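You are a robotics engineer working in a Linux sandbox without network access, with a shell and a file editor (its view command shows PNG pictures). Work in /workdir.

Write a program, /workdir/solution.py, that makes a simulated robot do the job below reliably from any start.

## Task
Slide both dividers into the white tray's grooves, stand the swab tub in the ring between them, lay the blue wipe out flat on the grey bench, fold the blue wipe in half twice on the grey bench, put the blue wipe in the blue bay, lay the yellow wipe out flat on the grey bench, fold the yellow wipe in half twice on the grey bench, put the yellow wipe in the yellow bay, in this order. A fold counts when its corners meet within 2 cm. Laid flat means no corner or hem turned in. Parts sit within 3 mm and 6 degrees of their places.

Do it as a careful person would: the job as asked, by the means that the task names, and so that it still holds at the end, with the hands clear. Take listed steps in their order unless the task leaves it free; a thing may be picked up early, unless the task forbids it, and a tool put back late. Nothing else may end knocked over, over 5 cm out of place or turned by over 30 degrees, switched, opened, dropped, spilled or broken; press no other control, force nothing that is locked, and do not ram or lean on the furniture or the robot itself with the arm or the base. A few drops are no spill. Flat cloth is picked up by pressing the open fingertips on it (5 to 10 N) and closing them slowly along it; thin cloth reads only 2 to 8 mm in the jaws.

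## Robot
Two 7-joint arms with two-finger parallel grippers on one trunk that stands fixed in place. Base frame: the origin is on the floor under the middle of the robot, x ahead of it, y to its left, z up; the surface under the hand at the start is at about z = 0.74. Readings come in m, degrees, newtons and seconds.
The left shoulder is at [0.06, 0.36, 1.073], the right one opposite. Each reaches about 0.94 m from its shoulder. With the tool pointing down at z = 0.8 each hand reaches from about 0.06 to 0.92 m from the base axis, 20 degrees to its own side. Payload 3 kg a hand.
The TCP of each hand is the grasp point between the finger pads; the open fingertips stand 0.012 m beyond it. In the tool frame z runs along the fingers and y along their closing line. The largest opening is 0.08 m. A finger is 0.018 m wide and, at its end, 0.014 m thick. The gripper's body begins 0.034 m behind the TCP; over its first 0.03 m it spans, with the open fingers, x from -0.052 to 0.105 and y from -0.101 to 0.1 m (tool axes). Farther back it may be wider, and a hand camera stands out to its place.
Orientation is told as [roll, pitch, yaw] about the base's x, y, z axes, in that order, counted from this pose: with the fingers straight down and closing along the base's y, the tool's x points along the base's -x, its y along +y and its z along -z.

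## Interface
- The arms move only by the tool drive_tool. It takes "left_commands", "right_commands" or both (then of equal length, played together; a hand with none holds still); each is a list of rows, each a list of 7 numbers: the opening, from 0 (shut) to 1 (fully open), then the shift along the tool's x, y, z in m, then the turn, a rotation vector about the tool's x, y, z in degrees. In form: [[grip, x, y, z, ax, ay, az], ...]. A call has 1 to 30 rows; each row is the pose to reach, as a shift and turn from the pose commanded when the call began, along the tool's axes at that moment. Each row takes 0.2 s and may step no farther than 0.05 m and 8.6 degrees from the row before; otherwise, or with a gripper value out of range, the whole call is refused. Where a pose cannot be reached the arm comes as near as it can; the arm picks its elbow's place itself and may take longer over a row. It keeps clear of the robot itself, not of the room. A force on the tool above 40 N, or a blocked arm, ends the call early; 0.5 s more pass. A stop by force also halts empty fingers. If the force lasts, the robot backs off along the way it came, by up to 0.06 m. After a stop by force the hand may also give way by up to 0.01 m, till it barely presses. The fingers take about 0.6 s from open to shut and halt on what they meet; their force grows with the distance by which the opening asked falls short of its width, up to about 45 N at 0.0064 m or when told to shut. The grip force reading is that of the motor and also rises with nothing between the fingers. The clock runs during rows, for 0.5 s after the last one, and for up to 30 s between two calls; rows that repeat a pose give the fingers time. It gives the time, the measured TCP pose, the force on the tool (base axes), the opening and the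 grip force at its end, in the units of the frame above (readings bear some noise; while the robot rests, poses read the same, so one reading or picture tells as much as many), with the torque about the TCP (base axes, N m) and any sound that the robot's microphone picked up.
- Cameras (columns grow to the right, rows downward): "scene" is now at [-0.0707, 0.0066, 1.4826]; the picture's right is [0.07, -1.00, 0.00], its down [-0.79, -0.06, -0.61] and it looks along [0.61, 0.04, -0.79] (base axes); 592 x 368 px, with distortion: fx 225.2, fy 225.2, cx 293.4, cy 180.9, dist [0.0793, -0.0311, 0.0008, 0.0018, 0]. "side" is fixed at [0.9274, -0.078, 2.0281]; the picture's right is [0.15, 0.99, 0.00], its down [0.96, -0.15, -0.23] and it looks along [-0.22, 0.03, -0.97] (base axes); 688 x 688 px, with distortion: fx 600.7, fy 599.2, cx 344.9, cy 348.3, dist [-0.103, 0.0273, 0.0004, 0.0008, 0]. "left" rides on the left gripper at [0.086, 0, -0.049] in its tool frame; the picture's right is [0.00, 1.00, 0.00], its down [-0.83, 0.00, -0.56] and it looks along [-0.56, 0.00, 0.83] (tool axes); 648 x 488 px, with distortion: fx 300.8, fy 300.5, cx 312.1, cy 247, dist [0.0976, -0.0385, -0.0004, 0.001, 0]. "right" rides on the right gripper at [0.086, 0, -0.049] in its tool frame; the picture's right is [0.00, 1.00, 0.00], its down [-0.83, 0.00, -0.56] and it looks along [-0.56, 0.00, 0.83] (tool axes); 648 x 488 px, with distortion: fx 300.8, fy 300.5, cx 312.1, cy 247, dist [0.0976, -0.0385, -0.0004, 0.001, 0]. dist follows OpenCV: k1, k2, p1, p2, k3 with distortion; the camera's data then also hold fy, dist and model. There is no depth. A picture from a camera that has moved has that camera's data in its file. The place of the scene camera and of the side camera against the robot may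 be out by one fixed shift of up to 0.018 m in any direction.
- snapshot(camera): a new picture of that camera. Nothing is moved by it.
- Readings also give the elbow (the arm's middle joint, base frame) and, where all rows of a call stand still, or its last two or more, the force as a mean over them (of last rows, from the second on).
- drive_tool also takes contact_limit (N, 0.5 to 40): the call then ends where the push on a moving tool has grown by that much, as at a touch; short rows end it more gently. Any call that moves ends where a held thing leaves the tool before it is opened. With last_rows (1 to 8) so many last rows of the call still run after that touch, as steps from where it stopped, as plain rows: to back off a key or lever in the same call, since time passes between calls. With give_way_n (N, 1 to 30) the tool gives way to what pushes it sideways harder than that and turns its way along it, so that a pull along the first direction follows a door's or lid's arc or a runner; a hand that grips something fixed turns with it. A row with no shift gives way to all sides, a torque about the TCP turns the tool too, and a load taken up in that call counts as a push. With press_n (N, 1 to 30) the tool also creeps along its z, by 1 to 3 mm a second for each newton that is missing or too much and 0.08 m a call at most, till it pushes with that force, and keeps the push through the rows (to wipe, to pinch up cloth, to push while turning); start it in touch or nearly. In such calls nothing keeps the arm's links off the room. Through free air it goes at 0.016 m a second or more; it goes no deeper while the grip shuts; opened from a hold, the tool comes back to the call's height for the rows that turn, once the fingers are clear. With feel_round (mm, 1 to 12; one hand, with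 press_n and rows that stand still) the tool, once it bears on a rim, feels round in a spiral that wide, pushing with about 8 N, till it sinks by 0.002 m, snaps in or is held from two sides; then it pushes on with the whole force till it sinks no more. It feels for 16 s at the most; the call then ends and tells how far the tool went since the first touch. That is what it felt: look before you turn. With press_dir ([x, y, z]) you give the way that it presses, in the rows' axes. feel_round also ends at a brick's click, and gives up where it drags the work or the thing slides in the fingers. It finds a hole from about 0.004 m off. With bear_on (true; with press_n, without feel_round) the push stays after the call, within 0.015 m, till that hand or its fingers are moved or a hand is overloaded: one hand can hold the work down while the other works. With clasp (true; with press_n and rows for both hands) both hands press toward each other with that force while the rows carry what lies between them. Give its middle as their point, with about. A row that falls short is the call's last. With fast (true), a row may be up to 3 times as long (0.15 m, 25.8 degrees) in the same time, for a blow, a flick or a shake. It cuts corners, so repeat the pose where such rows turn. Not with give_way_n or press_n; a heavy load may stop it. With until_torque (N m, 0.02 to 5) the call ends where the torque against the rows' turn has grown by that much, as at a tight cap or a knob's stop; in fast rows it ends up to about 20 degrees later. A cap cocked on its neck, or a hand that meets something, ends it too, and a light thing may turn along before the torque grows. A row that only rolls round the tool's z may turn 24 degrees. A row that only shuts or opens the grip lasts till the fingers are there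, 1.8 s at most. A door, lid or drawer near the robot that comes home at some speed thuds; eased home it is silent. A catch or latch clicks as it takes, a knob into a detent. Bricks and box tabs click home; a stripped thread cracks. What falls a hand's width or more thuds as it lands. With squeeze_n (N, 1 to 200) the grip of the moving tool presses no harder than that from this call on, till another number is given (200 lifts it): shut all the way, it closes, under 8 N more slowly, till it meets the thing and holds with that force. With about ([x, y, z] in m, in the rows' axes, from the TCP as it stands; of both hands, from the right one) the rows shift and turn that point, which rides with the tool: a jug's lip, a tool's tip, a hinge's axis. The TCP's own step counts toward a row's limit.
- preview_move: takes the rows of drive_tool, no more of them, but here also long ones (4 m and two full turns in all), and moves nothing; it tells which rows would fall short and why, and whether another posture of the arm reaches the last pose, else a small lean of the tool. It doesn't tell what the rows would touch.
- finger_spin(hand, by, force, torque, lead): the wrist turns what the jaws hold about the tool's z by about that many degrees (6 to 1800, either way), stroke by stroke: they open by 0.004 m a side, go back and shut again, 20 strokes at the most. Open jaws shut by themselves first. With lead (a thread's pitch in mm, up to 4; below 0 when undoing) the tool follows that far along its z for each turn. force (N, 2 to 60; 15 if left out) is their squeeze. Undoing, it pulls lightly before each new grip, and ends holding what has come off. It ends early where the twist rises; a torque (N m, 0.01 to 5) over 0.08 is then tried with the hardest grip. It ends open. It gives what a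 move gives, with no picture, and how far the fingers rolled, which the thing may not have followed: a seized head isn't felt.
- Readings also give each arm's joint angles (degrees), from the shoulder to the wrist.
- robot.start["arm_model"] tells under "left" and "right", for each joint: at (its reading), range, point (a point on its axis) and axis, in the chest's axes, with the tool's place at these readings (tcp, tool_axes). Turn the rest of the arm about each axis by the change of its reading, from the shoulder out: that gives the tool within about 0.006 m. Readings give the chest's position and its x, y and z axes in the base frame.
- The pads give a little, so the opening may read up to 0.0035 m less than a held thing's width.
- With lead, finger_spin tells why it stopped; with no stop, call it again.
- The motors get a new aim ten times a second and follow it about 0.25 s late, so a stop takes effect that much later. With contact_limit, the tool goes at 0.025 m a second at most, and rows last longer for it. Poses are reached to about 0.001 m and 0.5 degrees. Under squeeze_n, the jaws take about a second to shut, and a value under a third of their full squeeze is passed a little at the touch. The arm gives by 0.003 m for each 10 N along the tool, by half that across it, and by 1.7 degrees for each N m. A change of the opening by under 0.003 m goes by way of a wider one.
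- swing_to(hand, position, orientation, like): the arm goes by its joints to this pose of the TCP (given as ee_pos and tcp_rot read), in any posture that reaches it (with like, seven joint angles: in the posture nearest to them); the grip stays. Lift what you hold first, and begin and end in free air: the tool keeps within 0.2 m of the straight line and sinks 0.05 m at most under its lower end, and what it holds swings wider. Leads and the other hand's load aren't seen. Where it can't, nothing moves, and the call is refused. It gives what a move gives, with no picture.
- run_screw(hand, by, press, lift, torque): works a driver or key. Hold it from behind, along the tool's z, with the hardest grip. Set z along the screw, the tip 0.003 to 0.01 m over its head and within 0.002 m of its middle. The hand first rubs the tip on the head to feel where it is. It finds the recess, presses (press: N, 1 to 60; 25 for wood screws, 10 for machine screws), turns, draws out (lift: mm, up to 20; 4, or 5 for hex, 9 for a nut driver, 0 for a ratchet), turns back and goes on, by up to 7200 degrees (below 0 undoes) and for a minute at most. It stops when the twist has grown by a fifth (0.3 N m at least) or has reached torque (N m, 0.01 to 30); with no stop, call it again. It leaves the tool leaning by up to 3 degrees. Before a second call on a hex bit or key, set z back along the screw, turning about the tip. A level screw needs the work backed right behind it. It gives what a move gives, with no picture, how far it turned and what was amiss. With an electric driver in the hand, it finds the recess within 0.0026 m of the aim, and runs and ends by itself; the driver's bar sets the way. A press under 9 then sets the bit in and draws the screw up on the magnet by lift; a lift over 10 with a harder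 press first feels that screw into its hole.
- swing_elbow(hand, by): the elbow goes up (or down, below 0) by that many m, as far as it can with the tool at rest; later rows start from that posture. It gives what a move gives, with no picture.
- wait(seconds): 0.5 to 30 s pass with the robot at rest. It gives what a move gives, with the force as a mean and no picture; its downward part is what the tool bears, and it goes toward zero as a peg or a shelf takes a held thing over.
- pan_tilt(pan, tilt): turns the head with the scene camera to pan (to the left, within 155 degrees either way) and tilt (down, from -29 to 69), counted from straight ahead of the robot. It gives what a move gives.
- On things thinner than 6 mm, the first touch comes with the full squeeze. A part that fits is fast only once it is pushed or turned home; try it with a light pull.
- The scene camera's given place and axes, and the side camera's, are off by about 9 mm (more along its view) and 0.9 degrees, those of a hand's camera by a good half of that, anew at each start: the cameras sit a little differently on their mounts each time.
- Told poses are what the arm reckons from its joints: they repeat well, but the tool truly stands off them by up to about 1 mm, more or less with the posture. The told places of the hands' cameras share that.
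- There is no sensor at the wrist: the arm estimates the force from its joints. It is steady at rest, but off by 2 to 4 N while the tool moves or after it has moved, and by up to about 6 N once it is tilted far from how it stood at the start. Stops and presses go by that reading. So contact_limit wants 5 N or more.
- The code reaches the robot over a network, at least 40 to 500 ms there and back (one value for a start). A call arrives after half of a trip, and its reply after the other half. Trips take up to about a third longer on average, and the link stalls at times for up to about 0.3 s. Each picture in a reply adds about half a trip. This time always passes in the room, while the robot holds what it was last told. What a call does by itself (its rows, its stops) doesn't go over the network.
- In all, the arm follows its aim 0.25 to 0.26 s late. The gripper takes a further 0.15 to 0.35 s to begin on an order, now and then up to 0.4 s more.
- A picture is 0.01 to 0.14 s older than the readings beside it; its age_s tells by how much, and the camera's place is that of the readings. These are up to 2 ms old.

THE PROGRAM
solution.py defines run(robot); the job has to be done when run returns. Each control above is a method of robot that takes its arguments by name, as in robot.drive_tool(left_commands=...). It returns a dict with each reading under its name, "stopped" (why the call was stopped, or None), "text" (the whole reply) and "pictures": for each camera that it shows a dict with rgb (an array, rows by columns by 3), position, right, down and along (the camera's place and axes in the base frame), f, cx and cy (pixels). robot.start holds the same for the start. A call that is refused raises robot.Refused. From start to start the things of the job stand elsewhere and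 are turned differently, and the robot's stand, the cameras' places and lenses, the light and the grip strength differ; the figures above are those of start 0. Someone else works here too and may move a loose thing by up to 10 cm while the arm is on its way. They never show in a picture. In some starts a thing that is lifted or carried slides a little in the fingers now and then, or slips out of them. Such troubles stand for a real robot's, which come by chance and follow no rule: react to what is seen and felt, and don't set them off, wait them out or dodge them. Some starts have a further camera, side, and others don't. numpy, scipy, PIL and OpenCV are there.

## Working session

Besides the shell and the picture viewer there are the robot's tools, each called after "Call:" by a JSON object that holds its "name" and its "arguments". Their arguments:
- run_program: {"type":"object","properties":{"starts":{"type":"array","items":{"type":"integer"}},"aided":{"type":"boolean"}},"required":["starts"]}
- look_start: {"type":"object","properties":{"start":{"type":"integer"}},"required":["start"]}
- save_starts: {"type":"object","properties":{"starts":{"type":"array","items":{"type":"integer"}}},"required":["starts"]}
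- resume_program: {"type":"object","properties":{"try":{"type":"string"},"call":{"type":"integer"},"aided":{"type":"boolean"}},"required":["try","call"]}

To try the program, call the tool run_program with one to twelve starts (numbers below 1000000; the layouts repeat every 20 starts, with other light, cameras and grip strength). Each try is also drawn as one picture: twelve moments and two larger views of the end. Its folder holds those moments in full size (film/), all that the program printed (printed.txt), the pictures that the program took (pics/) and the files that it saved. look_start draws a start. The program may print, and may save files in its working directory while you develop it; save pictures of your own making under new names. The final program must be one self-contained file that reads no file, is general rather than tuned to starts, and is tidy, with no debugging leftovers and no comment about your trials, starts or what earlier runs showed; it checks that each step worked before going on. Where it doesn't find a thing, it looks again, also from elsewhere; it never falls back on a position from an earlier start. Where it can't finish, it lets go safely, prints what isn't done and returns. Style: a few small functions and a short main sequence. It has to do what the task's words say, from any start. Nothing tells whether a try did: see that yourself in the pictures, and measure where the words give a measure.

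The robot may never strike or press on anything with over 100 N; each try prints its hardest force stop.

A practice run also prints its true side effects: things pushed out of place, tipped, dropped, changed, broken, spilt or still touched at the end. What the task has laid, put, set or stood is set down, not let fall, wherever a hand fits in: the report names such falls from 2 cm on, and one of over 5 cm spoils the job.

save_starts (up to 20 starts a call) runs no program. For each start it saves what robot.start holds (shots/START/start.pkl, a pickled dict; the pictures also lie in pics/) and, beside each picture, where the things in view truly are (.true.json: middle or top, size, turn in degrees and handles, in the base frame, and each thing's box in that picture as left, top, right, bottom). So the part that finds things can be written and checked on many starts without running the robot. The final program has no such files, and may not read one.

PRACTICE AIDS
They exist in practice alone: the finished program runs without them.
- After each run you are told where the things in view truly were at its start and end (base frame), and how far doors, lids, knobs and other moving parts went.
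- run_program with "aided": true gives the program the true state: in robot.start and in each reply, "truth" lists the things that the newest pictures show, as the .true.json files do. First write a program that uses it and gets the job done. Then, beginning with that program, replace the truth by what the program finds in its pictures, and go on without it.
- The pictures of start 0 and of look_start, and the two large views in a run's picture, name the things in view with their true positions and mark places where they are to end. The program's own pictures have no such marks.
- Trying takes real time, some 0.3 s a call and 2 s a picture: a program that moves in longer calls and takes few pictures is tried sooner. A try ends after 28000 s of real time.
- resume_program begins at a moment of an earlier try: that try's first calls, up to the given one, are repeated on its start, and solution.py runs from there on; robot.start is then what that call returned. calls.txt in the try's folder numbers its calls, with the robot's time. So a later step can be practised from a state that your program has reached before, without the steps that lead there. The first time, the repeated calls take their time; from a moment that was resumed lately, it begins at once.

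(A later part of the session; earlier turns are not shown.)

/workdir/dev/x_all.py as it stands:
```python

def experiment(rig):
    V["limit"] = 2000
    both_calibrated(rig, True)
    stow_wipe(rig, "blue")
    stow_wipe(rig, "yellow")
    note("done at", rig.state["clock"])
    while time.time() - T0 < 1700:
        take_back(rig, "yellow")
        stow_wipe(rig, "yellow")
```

```bash
cd /workdir; cat src/c_see.py; cat src/x_all.py
```

```text
# ---------------------------------------------------------------- seeing a wipe

WIPE = 0.245        # side of a wipe
EDGE = 0.225        # of the bench, toward the robot
CELL = 0.001        # grain of the map of the bench


class Shape:
    """The silhouette of a wipe on the bench, around a place, as far as the views show it outside the tray."""

    def __init__(self, views, colour, around, tray=None, z=BENCH + 0.003, reach=0.26):
        self.origin = at_height(np.asarray(around) - reach, z)
        cells = self.points(np.moveaxis(np.indices([int(2 * reach / CELL)] * 2)[::-1], 0, -1))
        cover, self.seen = np.ones(cells.shape[:2], np.float32), np.zeros(cells.shape[:2], bool)
        for view in views:
            pixels = np.float32(view.pixels(cells))
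            free = ((pixels > 2) & (pixels < np.array(view.rgb.shape[1::-1]) * [1, 0.65] - 3)).all(2)
            coloured = cv2.remap(view.cover(colour), pixels, None, cv2.INTER_LINEAR)
            cover[free] = np.minimum(cover, coloured)[free]
            self.seen |= free
        if tray is not None:
            self.seen &= ~in_tray(tray, cells) & (cells[..., 0] > EDGE)
        _, labels, stats, _ = cv2.connectedComponentsWithStats(np.uint8(cover * self.seen > 0.5))
        sizes = np.r_[0, stats[1:, cv2.CC_STAT_AREA]]
        if sizes.max() < 1500:
            raise Failed(f"the {colour} wipe is not where it was")
        rim = outline(labels == sizes.argmax())
        self.mask = cv2.fillPoly(np.zeros(labels.shape, np.uint8), [np.int32(rim)], 1)
        self.share = self.mask.sum() * (CELL / WIPE) ** 2
        self.middle = self.points(np.argwhere(self.mask).mean(0)[::-1])
        rim = gaussian_filter1d(rim[::-1], 1.2, axis=0, mode="wrap")
        run = np.r_[0, np.cumsum(gap(rim, np.roll(rim, -1, 0)))]
        rim = np.transpose([np.interp(np.arange(run[-1]), run, np.r_[c, c[0]]) for c in rim.T])
        inner = cv2.erode(np.uint8(self.seen), np.ones((7, 7)), borderValue=0)
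        self.real = inner[tuple(np.int32(rim.round()).T[::-1])] > 0
        self.rim = self.points(rim)

    def points(self, cells):
        return self.origin + CELL * np.insert(np.asarray(cells, float), 2, 0, axis=-1)

    def inside(self, near, depth=0.04):
        """The place nearest to a point that lies so deep within the silhouette, or as deep as any."""
        deep = CELL * cv2.distanceTransform(self.mask, cv2.DIST_L2, 5)
        places = self.points(np.argwhere(deep >= min(depth, deep.max()))[:, ::-1])
        return places[gap(places, near).argmin()]

    def quad(self):
        """The corners, anticlockwise, of the four straight sides that fit the outline best."""
        rim = self.rim[self.real, :2]
        turn = cv2.minAreaRect(np.float32(rim))[2]
        outward = np.array([way(turn + 90 * k)[:2] for k in range(4)])
        reach = rim @ outward.T
        nearest = (reach - np.percentile(reach, 95, axis=0)).argmax(1)
        lines = []
        for k in range(4):
            side = rim[nearest == k] if (nearest == k).sum() > 5 else rim
            u, v, x, y = cv2.fitLine(np.float32(side / CELL), cv2.DIST_HUBER, 0, 0.01, 0.001)[:, 0]
            lines.append([v, -u, (u * y - v * x) * CELL])
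        meets = np.cross(lines, np.roll(lines, -1, 0))
        return np.c_[meets[:, :2] / (meets[:, 2:] + 1e-9), np.full(4, BENCH)]

    def tips(self):
        """The points of the outline that reach farthest into the corners of the quad."""
        return self.rim[(self.rim @ (self.quad() - self.middle).T).argmax(0)]

    def polygon(self):
        """The corners, anticlockwise, between which the outline runs nearly straight, and its turn at each."""
        corners = np.insert(cv2.approxPolyDP(np.float32(self.rim[:, :2]), 0.005, True)[:, 0], 2, BENCH, axis=1)
        while True:
            headings = heading((np.roll(corners, -1, 0) - corners).T)
            turns = wrap(headings - np.roll(headings, 1))
            if np.abs(turns).min() > 16:
                return corners, turns
            corners = np.delete(corners, np.abs(turns).argmin(), 0)

    def hems(self):
        """Pairs of holds, two hands apart, inside the straight stretches of the outline; the likeliest hem first."""
        corners, turns = self.polygon()
        sides = np.roll(corners, -1, 0) - corners
        lengths, headings = np.linalg.norm(sides, axis=1), heading(sides.T)
        square = np.exp(-((turns - 92) / 15) ** 2)
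        square *= np.minimum(np.minimum(lengths, np.roll(lengths, 1)) / 0.05, 1)
        scores = np.where(lengths < 1.06 * WIPE, lengths, 0.08) ** 2 * (0.15 + np.maximum(square, np.roll(square, -1)))
        scores *= 1 - 0.15 * np.sin(np.radians(headings))
        pairs = []
        for k in np.argsort(-scores):
            span = max(lengths[k] - 0.036, 0.1)
            first = 0.018 if square[k] > np.roll(square, -1)[k] else lengths[k] - 0.018 - span
            holds = placed(frame(corners[k], headings[k]), box((first, first + span), (0.026,), (0,)))
            pairs.append(np.array([self.inside(hold, 0.015) for hold in holds]))
        return [pair for pair in pairs if gap(*pair) > 0.084]

    def lack(self):
        """The heading of the side on which the outline falls shortest of the whole square that fits it best."""
        rim, fits = self.rim[::3], []
        for turn in range(360):
            axes = np.array([way(turn), way(turn + 90)])
            across = rim @ axes.T
            middle = across.min(0) + WIPE / 2
            depth = WIPE / 2 - np.abs(across - middle).max(1)
            fits.append((np.abs(np.minimum(depth - 0.002, 0.01)).sum(), turn, middle @ axes))
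        _, turn, middle = min(fits)
        side = box((1,), np.linspace(-1, 1, 13), (0,)) * WIPE / 2
        return max(turn + np.arange(0, 360, 90), key=lambda out: gap(placed(frame(middle, out), side)[:, None], rim).min(1).sum())cat: src/x_all.py: No such file or directory
```

```bash
cd /workdir; cat dev/harness.py dev/x_all.py; cat dev/ed.py; cat dev/t18.py
```

```text
# ================= development harness =================
from itertools import combinations
import builtins, time, pickle, traceback
_log = None
def print(*a, **k):
    global _log
    if _log is None:
        _log = open("log.txt", "w")
    builtins.print(*a, **k, file=_log); _log.flush()
np.set_printoptions(precision=4, suppress=True, linewidth=200)
VIEWS = []
T0 = time.time()
class Spy:
    def __init__(self, robot):
        self._r = robot; self.start = robot.start; self.Refused = robot.Refused; self.n = 0; self.truth = robot.start.get("truth"); self.last = robot.start
        self.elbow = [0, 0]
    def __getattr__(self, name):
        f = getattr(self._r, name)
        def call(**kw):
            if time.time() - T0 > V.get("limit", 1800) and name == "snapshot" and kw["camera"] == "left": raise Failed("out of time")
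            r = f(**kw); self.n += 1
            if r.get("truth") is not None and name == "snapshot": self.truth = r["truth"]
            if name == "snapshot":
                p = dict(r["pictures"][kw["camera"]]); p.pop("rgb")
                VIEWS.append(dict(n=self.n, cam=kw["camera"], pic=p, truth=r.get("truth"), fix=RIG.fix.get(kw["camera"]) if RIG else None, state={k: v for k, v in self.last.items() if k[:5] in ("left_", "right")}))
                print(f"[{self.n}] snap {kw['camera']} #{len(VIEWS)-1}")
            elif "clock" in r and "left_ee_pos" in r:
                self.last = r
                self.elbow = [max(self.elbow[0], r["left_elbow"][1]), min(self.elbow[1], r["right_elbow"][1])]
                hs = [h for h in HANDS if h + "_commands" in kw or kw.get("hand") == h]
                o = {k: v for k, v in kw.items() if "commands" not in k}
                extra = [l for l in r["text"].split("\n") if not l.startswith(("left_", "right_", "clock", "chest", "head", "left joints", "right joints", "stops so far", "hardest press"))]
                print(f"[{self.n}] t{r['clock']} {name if name != 'drive_tool' else ''}{o or ''}", *[f"{h[0]}:{r[h+'_ee_pos']}{r[h+'_tcp_rot']} F{r[h+'_force']} w{r[h+'_gripper_width']} ey{r[h+'_elbow'][1]:.2f} j{[int(j) for j in r[h+'_joint angles']]}".replace(", ", ",") for h in hs], *[" !! " + e[:150] for e in extra])
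            else:
                print(f"[{self.n}] {name}", r["text"][:300])
            return r
        return call
RIG = None
def true(name, rig=None):
    if RIG.robot.truth is None: return []
    RIG.robot.snapshot(camera="side")
    return [t for t in RIG.robot.truth if t["name"] == name]
def note(*a):
    print(*a); builtins.print(*a)
def run(robot):
    global RIG
    t = time.time()
    spy = Spy(robot)
    RIG = Rig(spy)
    try:
        experiment(RIG)
    except Exception:
        print(traceback.format_exc()); note(traceback.format_exc()[-150:])
    pickle.dump(VIEWS, open("views.pkl", "wb"))
    note("real", round(time.time() - t), "elbows", spy.elbow)

LAYOUTS = np.array([[0.5614, 0.2642, 0.9982], [0.5837, 0.2151, 0.989], [0.4935, 0.2104, 1.0358], [0.5667, 0.2768, 1.0218], [0.5899, 0.2548, 1.057], [0.4728, 0.2177, 1.0291], [0.6048, 0.2848, 1.0611], [0.5467, 0.231, 1.0385], [0.6288, 0.2162, 1.0805], [0.6068, 0.3269, 1.0164], [0.5048, 0.2366, 1.064], [0.5453, 0.2087, 1.0472], [0.5826, 0.2271, 1.0307], [0.6056, 0.2264, 1.017], [0.4628, 0.2471, 1.0186], [0.4563, 0.256, 1.0283], [0.515, 0.2658, 1.0849], [0.5355, 0.2281, 0.9809], [0.5842, 0.266, 1.003], [0.5577, 0.2604, 1.0648]])
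def layout(rig):
    return int(np.argmin(np.linalg.norm(LAYOUTS - rig.robot.start["left_ee_pos"], axis=1)))
def corners_of(colour, tag=""):
    t = true(colour + " wipe")
    if not t: return None, None
    t = t[0]
    C = np.array(t["own_corners"])
    note(tag, "d01,12,23,30,02,13", [int(round(1000 * np.linalg.norm(C[i] - C[j]))) for i, j in ((0, 1), (1, 2), (2, 3), (3, 0), (0, 2), (1, 3))], t["lies_open"], t["top_z"])
    print(t)
    return C, np.array(t["centre"])

V = dict(colour="blue")
EVENTS = open("events.txt", "w") if False else None
def ev(*a):
    global EVENTS
    if EVENTS is None: EVENTS = open("events.txt", "w")
    s = " ".join(str(np.round(1000 * x, 1).tolist()).replace(" ", "") if isinstance(x, np.ndarray) else str(x) for x in a)
    print("EV", s); builtins.print(s, file=EVENTS); EVENTS.flush()
def mm(x):
    return str(np.round(1000 * np.array(x)).astype(int).tolist()).replace(" ", "")
def cloth():
    t = [t for t in (RIG.robot.truth or []) if t["name"] == V["colour"] + " wipe"]
    return t[0] if t else None
def stack(t, turn=0):
    C = np.array(t["own_corners"])[V.get("order", [0, 1, 2, 3])]
    R = placed(frame([0, 0, 0], -turn), C - C[3])[:3]
    return f"d{mm(R[:, 0])} e{mm(R[:, 1])} z{mm(R[:, 2])} top {t['top_z']} WORST {mm(max(np.linalg.norm(C[i] - C[j]) for i, j in combinations(range(4), 2)))}"
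def mark(tag, *a):
    rig = RIG
    if tag == "survey":
        t = cloth(); s = [f"  see#{len(VIEWS)-1} t{rig.state['clock']:.0f} share {a[0].share:.2f}"]
        if t:
            C = np.array(t["own_corners"]); s += ["true", t["lies_open"], mm([np.linalg.norm(C[i] - C[j]) for i, j in ((0, 1), (1, 2), (2, 3), (3, 0), (0, 2), (1, 3))]), t["top_z"]]
        return ev(*s)
    if tag == "bay":
        t = true(V["colour"] + " wipe")
        if not t: return ev(tag, *a)
        C = np.array(t[0]["own_corners"])
        return ev("BAY", *a[1:], stack(t[0], a[0]))
    if tag in ("pre", "held", "folded"):
        t = true(V["colour"] + " wipe")
        if not t: return ev(" ", tag)
        C = np.array(t[0]["own_corners"])
        if tag == "pre":
            n, mid, d, e = a[0], a[1], way(a[2]), way(a[2] + 90)
            V["n"] = n
            far = [i for i in range(4) if (C[i] - mid) @ d > 0]
            if len(far) != 2: V["pairs"] = []; return ev("odd")
            V["pairs"] = [(i, [j for j in ((i + 1) % 4, (i - 1) % 4) if j not in far][0]) for i in far]
            V["pairs"].sort(key=(lambda p: p[0] not in V.get("top", ())) if n == 2 else (lambda p: -C[p[0]] @ e))
            if n == 1: V["top"] = far
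            else: (ot, ob), (it, ib) = V["pairs"]; V["order"] = [ot, it, ib, ob]
            V["line"] = [f"F{n} pre", mm([((C[i] + C[j] - 2 * mid) @ d, (C[i] - C[j]) @ e) for i, j in V["pairs"]])]
        elif tag == "held":
            if V["n"] == 2: ev("   held", *a, stack(t[0]))
        elif V["n"] == 2: ev(*V["line"], stack(t[0]))
        elif V["pairs"]: ev(*V["line"], "fold", mm([(C[i] - C[j])[:2] for i, j in V["pairs"]]), "WORST", mm(max(np.linalg.norm(C[i] - C[j]) for i, j in V["pairs"])))
        return
    ev(tag, *a)

def both_calibrated(rig, parts=False):
    find_tray(rig)
    if parts:
        insert_dividers(rig); stand_tub(rig)
    ready_left(rig)

RECS = []
def begin(kind, **par):
    RECS.append(dict(kind=kind, par=par, t=RIG.state["clock"], colour=V["colour"], cycle=V.get("cycle")))
    return par
def rec(tag, shape=None, look=(), **kw):
    if not RECS: return
    for hand in look:
        if V.get("pics", 1): RIG.look(hand)
    if shape is None:
        t = true(V["colour"] + " wipe"); t = t[0] if t else None
    else:
        t = cloth(); kw.update(quad=shape.quad(), rim=np.float32(shape.rim[:, :2]), share=shape.share)
    if t: kw.update(C=np.array(t["own_corners"]), top=t["top_z"], open=t["lies_open"])
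    RECS[-1][tag] = dict(kw, n=RIG.robot.n, poses={h: RIG.pose(h) for h in HANDS})
    RECS[-1]["order"] = V.get("order"); RECS[-1]["pairs"] = V.get("pairs")
    pickle.dump(RECS, open("recs.pkl", "wb"))
    return kw.get("C")
def worst(C):
    return max(np.linalg.norm(C[i] - C[j]) for i, j in combinations(range(4), 2))
def pair_up(C, mid, facing, n):
    if C is None: return
    d, e = way(facing), way(facing + 90)
    far = [i for i in range(4) if (C[i] - mid) @ d > 0]
    if len(far) != 2 or (far[0] - far[1]) % 2 == 0: V["pairs"] = None; return
    V["pairs"] = [(i, [j for j in ((i + 1) % 4, (i - 1) % 4) if j not in far][0]) for i in far]
    V["pairs"].sort(key=(lambda p: p[0] not in V.get("top", ())) if n == 2 else (lambda p: -C[p[0]] @ e))
    if n == 1: V["top"] = far
    else: (ot, ob), (it, ib) = V["pairs"]; V["order"] = [ot, it, ib, ob]
RNG = None
def pick(*a):
    global RNG
    if RNG is None: RNG = np.random.default_rng(int(sum(np.asarray(p["rgb"]).sum() for p in RIG.robot.start.get("pictures", {}).values())) + 1)
    return a[RNG.integers(len(a))]

def experiment(rig):
    V["limit"] = 2000
    both_calibrated(rig, True)
    stow_wipe(rig, "blue")
    stow_wipe(rig, "yellow")
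    note("done at", rig.state["clock"])
    while time.time() - T0 < 1700:
        take_back(rig, "yellow")
        stow_wipe(rig, "yellow")
A, B, C, D, E, F = [f'/workdir/src/{n}.py' for n in 'a_core b_parts c_see d_cloth e_fold f_main'.split()]
def sub(path, old, new, count=1):
    s = open(path).read(); assert old in s, (path, old); open(path, 'w').write(s.replace(old, new) if count == 0 else s.replace(old, new, count))
def between(path, a, b, new):
    s = open(path).read(); i = s.index(a); j = s.index(b, i) if b else len(s); open(path, 'w').write(s[:i] + new + s[j:])
from an import *
import cv2
R=load(sys.argv[1])
def feat(s):
    q=axes(s)[1]; sides=np.linalg.norm(q-np.roll(q,-1,0),axis=1)
    d=[cv2.pointPolygonTest(np.float32(q[:,:2]),tuple(map(float,p)),True) for p in s['rim'][::2]]
    blunt=np.linalg.norm(q[0,:2]-s['rim'],axis=1).min()
    return f"{mm(sides)} i{mm(max(d))} b{mm(blunt)}"
rows=[]
for k,r in enumerate(R):
    if r['kind']=='F2' and 'post' in r and r['order'] and 'C' in r['post']:
        seq=[]
        for n in R[k+1:]:
            if n['dir']!=r['dir'] or n['kind'] not in('hop','bay'): break
            if 'post' in n and 'C' in n['post']: seq.append(n['kind'][0]+mm(worst(n['post']['C'])))
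        s=r['pre']; d=way(s['facing']); o=r['order']; sign=np.array([1,1,-1,-1])
        L0=((s['C'][o]-s['mid'])@d)*sign; L1=((r['shut']['C'][o]-s['mid'])@d)*sign
        H=r['hang']['poses']['left'][2,3]-0.012-r['hang']['C'][o][:,2]
        Rr=rel(r,'post')
        rows.append(f"{par(r).replace('end=tilt ','')} {r['start']}{r['colour'][0]} w{w(r)} off{mm([(L0[0]-L0[3])/2,(L0[1]-L0[2])/2])} g{mm(L0-L1)} H{mm(H)} d{mm(Rr[:,0])} e{mm(Rr[:,1])} {feat(r['post'])} W{mm(worst(r['post']['C']))} {' '.join(seq)}")
print('\n'.join(sorted(rows)))
```

```bash
cd /workdir; cat src/b_parts.py; cat dev/fl.py; ls runs | tail -15; ls runs/060_start*/ | head -30
```

```text
# ---------------------------------------------------------------- the tray and its parts

FLOOR = BENCH + 0.004                       # top of the tray's floor
BAY = {"blue": 0.111, "yellow": -0.111}     # middles of the bays, along the tray
GROOVES = (-0.029, 0.029)
LABEL = (box((-0.0527, 0.0527), (-0.0527, 0.0527), (0,))[:, None] + disc(0.007, count=16)).reshape(-1, 3)
DIVIDER = [np.r_[box((-0.0015, 0.0015), (-0.0848, 0.0848), (0.004, 0.039)),
                 box((-0.0015, 0.0015), (-0.081, 0.081), (0.0,))],
           box((-0.006, 0.006), (-0.022, 0.022), (0.039, 0.057))]
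LID = [np.r_[disc(0.021, 0.074), disc(0.021, 0.09)]]
ASIDE = {"left": tool((0.52, 0.33, 0.85), -30), "right": tool((0.46, -0.36, 0.82), 10)}
ON_BENCH = np.array([0.02, 0.02, 1e-5, 1e-5, 1e-5, 0.3])    # how a standing thing may differ from a guess


def over_bench(point):
    return 0.2 < point[0] < 1.03 and abs(point[1]) < 0.7


def spot(view, colour, z, least=12):
    """The patches of a colour over the bench, each with its middle."""
    found = [(view.middle(blob, z), blob) for blob in view.blobs(colour, least)]
    return [(middle, blob) for middle, blob in found if over_bench(middle)]


def guess_tray(view):
    """The tray's rough pose: a blue and a yellow label with white floor between them."""
    best, brightest = None, 1.15 * np.median(view.rgb)
    labels = [[middle for middle, blob in spot(view, colour, FLOOR, 40) if 0.007 < view.area(blob, FLOOR) < 0.018]
              for colour in BAY]
    for blue, yellow in product(*labels):
        pose = frame((blue + yellow) / 2, heading(blue - yellow) - 90)
        floor = view.pixels(placed(pose, box((-0.05, -0.04, 0.04, 0.05), (-0.01, 0, 0.01), (0,))))
        light = np.median(cv2.remap(view.rgb, np.float32([floor]), None, cv2.INTER_LINEAR).min(2))
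        if abs(gap(blue, yellow) - 2 * BAY["blue"]) < 0.035 and light > brightest:
            best, brightest = pose, light
    return best


def label_edges(view, tray, colours=tuple(BAY)):
    edges = []
    for colour in colours:
        near = [blob for middle, blob in spot(view, colour, FLOOR, 400)
                if gap(middle, placed(tray, [0, BAY[colour], 0])) < 0.065]
        if near:
            edges.append((view, view.edge(near[0], colour), LABEL + [0, BAY[colour], 0]))
    return edges


def calibrate(rig, hand, tray, poses, doubt):
    """Fits the hand camera's mounting error and the tray's pose to the labels seen from the poses."""
    edges = []
    for pose in poses:
        rig.travel(hand, pose)
        edges += label_edges(rig.look(hand), tray)
    if len(edges) <= len(poses):
        return False

    def residuals(x):
        return np.concatenate([misfit(nudged(view.told, x[:6]), rays, [placed(nudged(tray, x[6:]), label)])
                               for view, rays, label in edges])

    x, share = solve(residuals, [0.003] * 3 + [0.004] * 3 + [doubt, doubt, 1e-4, 1e-6, 1e-6, 5 * doubt])
    print("calib", hand, np.round(x, 4), share)  # DEV
    if share > 0.7:
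        rig.fix[hand], rig.tray = x[:6], nudged(tray, x[6:])
    return share > 0.7


def find_tray(rig):
    """Finds the tray and calibrates the right hand's camera on it."""
    for lookout in (None, (0.6, -0.3, BENCH), (0.6, -0.1, BENCH)):
        if lookout:
            rig.travel("right", viewpoint(lookout, 0.45, 0, 15))
        tray = guess_tray(rig.look("right" if lookout else "scene"))
        round_it = ((0.3, -65, 10), (0.25, 0, 0), (0.3, 65, 10), (0.33, 0, 22))
        if tray is not None and calibrate(rig, "right", tray, [viewpoint(tray[:3, 3], *how) for how in round_it], 0.02):
            return
    raise Failed("the tray was not found")


def follow_tray(rig, bare=tuple(BAY)):
    """Finds the tray anew by its bare labels, in case it has been moved."""
    for distance in (0.3, 0.42):
        rig.travel("right", viewpoint(rig.tray[:3, 3], distance, 0, 0, 12), 0.2)
        view = rig.look("right")
        for guess in (rig.tray, guess_tray(view)):
            edges = [] if guess is None else label_edges(view, guess, bare)
            if len(edges) < len(bare):
                continue
            x, share = solve(lambda x: np.concatenate([misfit(view.pose, rays, [placed(nudged(guess, x), label)])
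                                                       for _, rays, label in edges]), ON_BENCH)
            print("tray", np.round(x[[0, 1, 5]], 4), round(share, 2))  # DEV
            if share > 0.6:
                if gap(placed(nudged(guess, x), LABEL), placed(rig.tray, LABEL)).max() > 0.002:
                    rig.tray = nudged(guess, x)
                return
    raise Failed("the tray is no longer to be found")


def ready_left(rig):
    """Calibrates the left hand's camera on the tray, with the right hand out of its way."""
    for _ in range(3):
        follow_tray(rig)
        rig.move("right", tool([0.56, -0.38, 0.92]), ASIDE["right"])
        over = placed(rig.tray, [-0.04, 0.15, 0.2])
        if calibrate(rig, "left", rig.tray, [tool(over, -20), tool(over, -85, -10), tool(over, -150)], 0.0005):
            return
        rig.travel("left", ASIDE["left"])
    raise Failed("the left hand's camera does not show the tray")


def fit_things(view, colour, blobs, model, guesses, spread):
    """Refines the poses of like things by the outlines of their patches; gives them and the share that fits."""
    rays = np.concatenate([view.edge(blob, colour) for blob in blobs] + [np.empty((0, 3))])
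    if len(rays) < 20:
        return guesses, 0.0

    def poses(x):
        return [nudged(guess, part) for guess, part in zip(guesses, x.reshape(-1, 6))]

    x, share = solve(lambda x: misfit(view.pose, rays, [placed(p, solid) for p in poses(x) for solid in model]),
                     np.tile(spread, len(guesses)))
    print("fit", colour, [np.round(coordinates("right", p @ FINGERS_DOWN), 4).tolist() for p in poses(x)], round(share, 2))  # DEV
    return poses(x), share


def in_tray(tray, point):
    return (np.abs(placed(np.linalg.inv(tray), point)[..., :2]) < (0.09, 0.195)).all(-1)


def divider_in_rest(view, tray, count):
    """Pose of the nearest of so many dividers that stand in the rest."""
    blobs = [blob for middle, blob in spot(view, "red", BENCH + 0.03, 150) if not in_tray(tray, middle)]
    if not blobs:
        return None
    points = view.on_plane(np.argwhere(np.any(blobs, 0))[::5, ::-1], BENCH + 0.03)
    yaw = wrap(heading(np.linalg.eigh(np.cov(points[:, :2].T))[1][:, 0]), 180)
    rest = frame(at_height(points.mean(0), BENCH + 0.006), yaw)
    guesses = [rest @ frame([0.044 * (k - (count - 1) / 2), 0, 0]) for k in range(count)]
    poses, share = fit_things(view, "red", blobs, DIVIDER, guesses, ON_BENCH)
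    return poses[0] if share > 0.4 else None


def standing_tub(view):
    lids = spot(view, "green", BENCH + 0.085, 100)
    if not lids:
        return None
    middle, blob = lids[0]
    (pose,), share = fit_things(view, "green", [blob], LID, [frame(at_height(middle, BENCH))], ON_BENCH * [1, 1, 1, 1, 1, 1e-4])
    return pose if share > 0.3 else None


def holding(rig):
    return 0.035 < rig.width("right") < 0.048


def take(rig, find, grasp_of):
    """Homes in on a part with the right hand and lifts it; gives its pose in the hand, if it is held."""
    rig.opening["right"] = OPEN
    for _ in range(5):
        part = find(rig.look("right"))
        if part is None:
            return None
        grasp = grasp_of(part)
        hover = grasp @ frame([0, 0, -0.065])
        if np.linalg.norm(hover[:3, 3] - rig.place("right")) < 0.008:
            break
        rig.travel("right", hover, 0.12)
    rig.opening["right"] = 0.066
    if not rig.move("right", hover, grasp, step=0.015):
        rig.grip(["right"], 0.0)
    held = np.linalg.inv(rig.pose("right")) @ part
    rig.move("right", shifted(rig.pose("right"), 0.03 * UP), step=0.01)
    return held if holding(rig) else None


def lower_into(rig, goal, shifts, near):
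    """Lowers the held part till it is that near its seat, trying to the sides where it lands on a rim."""
    for shift in shifts:
        height = min(rig.place("right")[2] - goal[2, 3] + 0.005, 0.065)
        rig.move("right", shifted(rig.pose("right"), 0.003 * UP), shifted(goal, shift + height * UP), step=0.012)
        if not holding(rig):
            return False
        rig.move("right", shifted(goal, shift - 0.003 * UP), contact_limit=8)
        print("depth short", rig.place("right") - goal[:3, 3])  # DEV
        if rig.place("right")[2] - goal[2, 3] < near:
            return True
    return False


def release(rig):
    rig.grip(["right"], 0.06)
    rig.move("right", shifted(rig.pose("right"), 0.07 * UP))


def pushed_home(rig, top, force):
    """Presses on a part with the shut fingers; tells whether its top is where it belongs."""
    rig.grip(["right"], 0.0)
    rig.travel("right", tool(top + (FINGERTIP + 0.025) * UP, -90), 0.13)
    touched = rig.move("right", tool(top + (FINGERTIP - 0.008) * UP, -90), contact_limit=force)
    error = rig.place("right")[2] - FINGERTIP - top[2]
    print("pushed home", bool(touched), error)  # DEV
    rig.move("right", shifted(rig.pose("right"), 0.06 * UP))
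    return touched and abs(error) < 0.004


def put_back(rig, grasp):
    """Returns the held part to where it was taken."""
    if holding(rig):
        rig.travel("right", shifted(grasp, 0.04 * UP))
        lower_into(rig, grasp, np.outer([0, 1, -1], 0.003 * at_height(grasp[:3, 0], 0)), 0.01)
        release(rig)


def seat_divider(rig, seat, held):
    """Slides the held divider down its grooves, allowing for how it has shifted in the fingers."""
    for least_tilt in (0.07, 0.0):
        rig.travel("right", shifted(seat, 0.075 * UP) @ np.linalg.inv(held), 0.14)
        view, expected = rig.look("right"), rig.pose("right") @ held
        (seen,), _ = fit_things(view, "red", view.blobs("red", 1000)[:1], DIVIDER, [expected],
                                [0.008, 0.001, 0.008, 0.01, 0.15, 0.02])
        print("in hand change", np.round(coordinates("right", np.linalg.inv(expected) @ seen @ FINGERS_DOWN), 4))  # DEV
        if gap(seen[:3, 2], expected[:3, 2]) < least_tilt and abs(seat[:, 0] @ (seen - expected)[:, 3]) < 0.003:
            seen = shifted(expected, (seen - expected)[2, 3] * UP)
        held = np.linalg.inv(rig.pose("right")) @ seen
        if lower_into(rig, seat @ np.linalg.inv(held), np.outer([0, 1, -1, 2, -2], 0.0016 * seat[:3, 0]), 0.02):
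            return True
    return False


def insert_divider(rig, groove, count):
    for attempt in range(4):
        rig.opening["right"] = OPEN
        rig.travel("right", viewpoint(placed(rig.tray, [0.17, 0, 0]), 0.36, 25 * (attempt % 2), 0))
        held = take(rig, lambda view: divider_in_rest(view, rig.tray, count),
                    lambda divider: reaching("right", placed(divider, [0, 0, 0.054]), heading(divider[:3, 0])))
        if held is None:
            continue
        grasp = shifted(rig.pose("right"), -0.03 * UP)
        follow_tray(rig)
        seat = rig.tray @ frame([0, groove, 0], -90)
        if not seat_divider(rig, seat, held):
            put_back(rig, grasp)
            continue
        release(rig)
        if any(pushed_home(rig, placed(seat, [0, 0, 0.057]), force) for force in (7, 15)):
            return
        break
    raise Failed("a divider would not go into its grooves")


def insert_dividers(rig):
    for done, groove in enumerate(GROOVES):
        insert_divider(rig, groove, len(GROOVES) - done)


def stand_tub(rig):
    for attempt in range(5):
        rig.opening["right"] = OPEN
        lids = spot(rig.look("scene"), "green", BENCH + 0.08, 4)
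        place = lids[0][0] if lids else placed(rig.tray, [0.15 * (attempt != 1), (0.25, 0, 0.1, 0.4, 0.25)[attempt], 0])
        rig.travel("right", viewpoint(place, 0.3, 20, -10), 0.18)
        held = take(rig, standing_tub,
                    lambda tub: reaching("right", placed(tub, [0, 0, 0.068]), heading(tub[:3, 3] - SHOULDER["right"])))
        if held is None:
            continue
        grasp, yaw = shifted(rig.pose("right"), -0.03 * UP), rig.state["right_tcp_rot"][2]
        follow_tray(rig)
        goal = rig.tray @ frame(np.zeros(3), -90 - yaw) @ np.linalg.inv(held)
        rig.travel("right", shifted(goal, 0.075 * UP))
        if not lower_into(rig, goal, [np.zeros(3), *(0.002 * way(side) for side in (-90, 90, 0, 180))], 0.005):
            put_back(rig, grasp)
            continue
        release(rig)
        if any(pushed_home(rig, placed(rig.tray, [0, 0, 0.09]), force) for force in (7, 15)):
            return
        break
    raise Failed("the swab tub would not go into its ring")
import sys,glob,re
for f in sorted(glob.glob(f'/workdir/runs/{sys.argv[1]}*/events.txt')):
    o=[]
    for l in open(f):
        w=l.split()
        if 'see#' in l:
            s=str(int(round(100*float(w[3]))))
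            if len(w)>6:
                d=sorted(eval(w[6]))
                if d[-1]<70: s+=f'({d[-1]})'
                elif d[1]<45 and 0.45<float(w[3])<0.58 and d[2]>200 and o and o[-1][0] in '91': s+=f'<{d[1]}>'
            o.append(s)
        elif w[0]=='even?': continue
        elif w[0]=='CYCLE': o.append('\n   ')
        else: o.append({'scrape':'c','slide':'l','fetch':'f','shake':'S','missed':'m','two':'T','stroke':'K','square':'S'}.get(w[0],'['+w[0]+']'))
    print(f.split('start')[1].split('/')[0],re.sub(r' ([clSfT]) ',r'\1',' '.join(o)))
059_start188
059_start192
059_start193
060_start176
060_start177
060_start178
060_start179
060_start181
060_start182
060_start183
060_start184
060_start186
060_start188
060_start192
060_start193
runs/060_start176/:
calls.txt
events.txt
film
film.png
log.txt
pics
printed.txt
recs.pkl
solution.py
views.pkl

runs/060_start177/:
calls.txt
events.txt
film
film.png
log.txt
pics
printed.txt
recs.pkl
solution.py
views.pkl

runs/060_start178/:
calls.txt
events.txt
film
film.png
log.txt
```

```bash
cd /workdir/dev; cat an.py | head -60; for r in 057 058 059; do echo == $r; python3 t18.py $r | sed -E 's/ off.* d\[/ d[/' | cut -c1-170; done
```

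```text
import pickle,sys,glob,numpy as np
from itertools import combinations
def mm(x): return str(np.round(1000*np.array(x)).astype(int).tolist()).replace(' ','')
def way(a): return np.array([np.cos(np.radians(a)),np.sin(np.radians(a)),0])
def worst(C): return max(np.linalg.norm(C[i]-C[j]) for i,j in combinations(range(4),2))
def load(runs):
    out=[]
    for run in runs.split(','):
        for f in sorted(glob.glob(f'/workdir/runs/{run}*/recs.pkl')):
            for r in pickle.load(open(f,'rb')):
                r['start']=f.split('start')[1].split('/')[0]; r['dir']=f[:-9]; out.append(r)
    return out
def axes(s):
    q=s['quad']; q=np.roll(q,-np.linalg.norm(q-np.median(s['C'],0),axis=1).argmin(),0)
    if 'back' in s: return np.array([s['back'],np.cross(s['back'],[0,0,1]),[0,0,1]]),q
    e=q[2]-q[3]; e/=np.linalg.norm(e); return np.array([np.cross(e,[0,0,1]),e,[0,0,1]]),q
def rel(r,tag,A=None):
    s=r[tag]; C=s['C'][r['order']]
    if A is None: A=axes(s)[0] if 'quad' in s else np.eye(3)
    return (C-C[3])[:3]@A.T
def stack(r,tag,A=None):
    if tag not in r or 'C' not in r[tag] or not r['order']: return '-'
    R=rel(r,tag,A); s=r[tag]
    t=f"d{mm(R[:,0])} e{mm(R[:,1])} z{mm(R[:,2])} W{mm(worst(s['C']))}"
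    if tag=='post':
        t+=f" top{mm(s['top']-.74)}"
        if 'quad' in s: q=axes(s)[1]; t+=" "+mm(np.linalg.norm(q-np.roll(q,-1,0),axis=1))
    return t
def w(r): return '/'.join(','.join('%.1f'%(1000*x) for x in r[t]['widths']) for t in('shut','held') if t in r and 'widths' in r[t])
def pre(r):
    s=r['pre'];C=s['C']; d,e=way(s['facing']),way(s['facing']+90)
    return mm([((C[i]+C[j]-2*s['mid'])@d,(C[i]-C[j])@e) for i,j in r['pairs']]) if r['pairs'] else '?'
def prs(r,t):
    return mm([(r[t]['C'][i]-r[t]['C'][j])[:2] for i,j in r['pairs']])+' W'+mm(max(np.linalg.norm(r[t]['C'][i]-r[t]['C'][j]) for i,j in r['pairs'])) if t in r and r['pairs'] else '-'
def par(r): return ' '.join(f"{k}={v*1000:g}" if isinstance(v,float) and abs(v)<.5 else f"{k}={v}" for k,v in r['par'].items())
if __name__=='__main__':
    R=load(sys.argv[1])
    for kind in sys.argv[2:]:
        print('==',kind)
        for r in sorted([r for r in R if r['kind']==kind and 'pre' in r],key=lambda r:[str(v) for v in r['par'].values()]):
            h=f"{r['start']}.{r['cycle']} {par(r)} w{w(r)}"
            if kind=='F1': print(h,'pre',pre(r),*(['open',prs(r,'open')] if 'open' in r else []),'->',prs(r,'post'),'top'+mm(r['post']['top']-.74) if 'post' in r else '')
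            elif kind[:2]=='F2': print(h,'pre',pre(r),*[t+mm(-rel(r,t)[:,2]) for t in ('hang','held') if t in r and r['order'] and 'C' in r[t]],'->',stack(r,'post'))
            else: print(h,stack(r,'pre'),'->',stack(r,'post'))
== 057

== 058

== 059
seed=0 176y w4.4,3.6 d[-1,-1,3] e[2,-1,-1] [126,124,125,125] i2 b3 W8 h11
seed=0 177b w3.6,3.9 d[1,4,11] e[2,-2,-4] [126,123,122,130] i5 b8 W12 
seed=0 177y w4.6,3.8 d[-1,1,1] e[-2,-5,-1] [124,123,125,125] i2 b2 W12 h15
seed=0 178y w4.8,3.9 d[-2,-2,3] e[1,-1,-2] [126,123,124,124] i2 b3 W12 h14
seed=0 179b w3.5,4.2 d[4,21,-1] e[1,-7,0] [126,123,124,138] i10 b11 W23 
seed=0 181b w4.0,4.3 d[3,21,-1] e[-8,-20,-3] [133,122,123,142] i14 b19 W29 
seed=0 181y w4.0,4.0 d[2,2,6] e[-1,-5,-1] [125,123,125,124] i2 b2 W6 h12
seed=0 183y w4.9,4.2 d[1,1,2] e[3,-2,0] [126,123,125,125] i2 b2 W7 h13
seed=0 184b w9.5,4.0 d[-3,2,3] e[2,2,-1] [127,126,122,122] i2 b3 W13 
seed=0 184y w4.3,3.2 d[9,28,3] e[-4,-33,-2] [133,117,121,148] i19 b24 W43 h34
seed=0 188y w6.1,4.3 d[2,4,4] e[0,-5,-1] [125,122,123,126] i2 b3 W12 h12
seed=0 193b w4.6,4.0 d[-1,4,1] e[1,0,-1] [125,124,124,125] i2 b2 W6 
seed=0 193y w3.7,3.7 d[-1,14,15] e[4,-11,-11] [129,124,122,138] i13 b16 W24 h13
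seed=1 176b w9.5,3.8 d[-2,5,-1] e[1,0,2] [125,126,124,128] i3 b2 W8 
seed=1 178b w4.8,3.9 d[5,8,6] e[1,-3,1] [126,125,124,127] i2 b3 W9 
seed=1 179y w3.8,3.5 d[3,15,16] e[2,-13,-10] [127,124,122,139] i12 b14 W20 h15
seed=1 182b w3.8,3.4 d[0,15,15] e[2,-15,-13] [128,125,121,140] i14 b17 W23 
seed=1 182y w3.8,4.0 d[2,12,14] e[2,-11,-11] [126,124,123,136] i10 b13 W19 h14
seed=1 183b w3.4,3.8 d[0,16,13] e[-2,-13,-14] [126,125,125,140] i10 b12 W21 
seed=1 186b w3.4,3.4 d[3,15,16] e[-1,-12,-10] [124,124,125,137] i8 b11 W19 
seed=1 186y w4.0,4.7 d[2,14,15] e[0,-13,-12] [127,123,124,139] i12 b15 W20 h24
seed=1 188b w4.3,5.2 d[0,16,15] e[-1,-14,-15] [123,124,125,139] i10 b12 W22 
```

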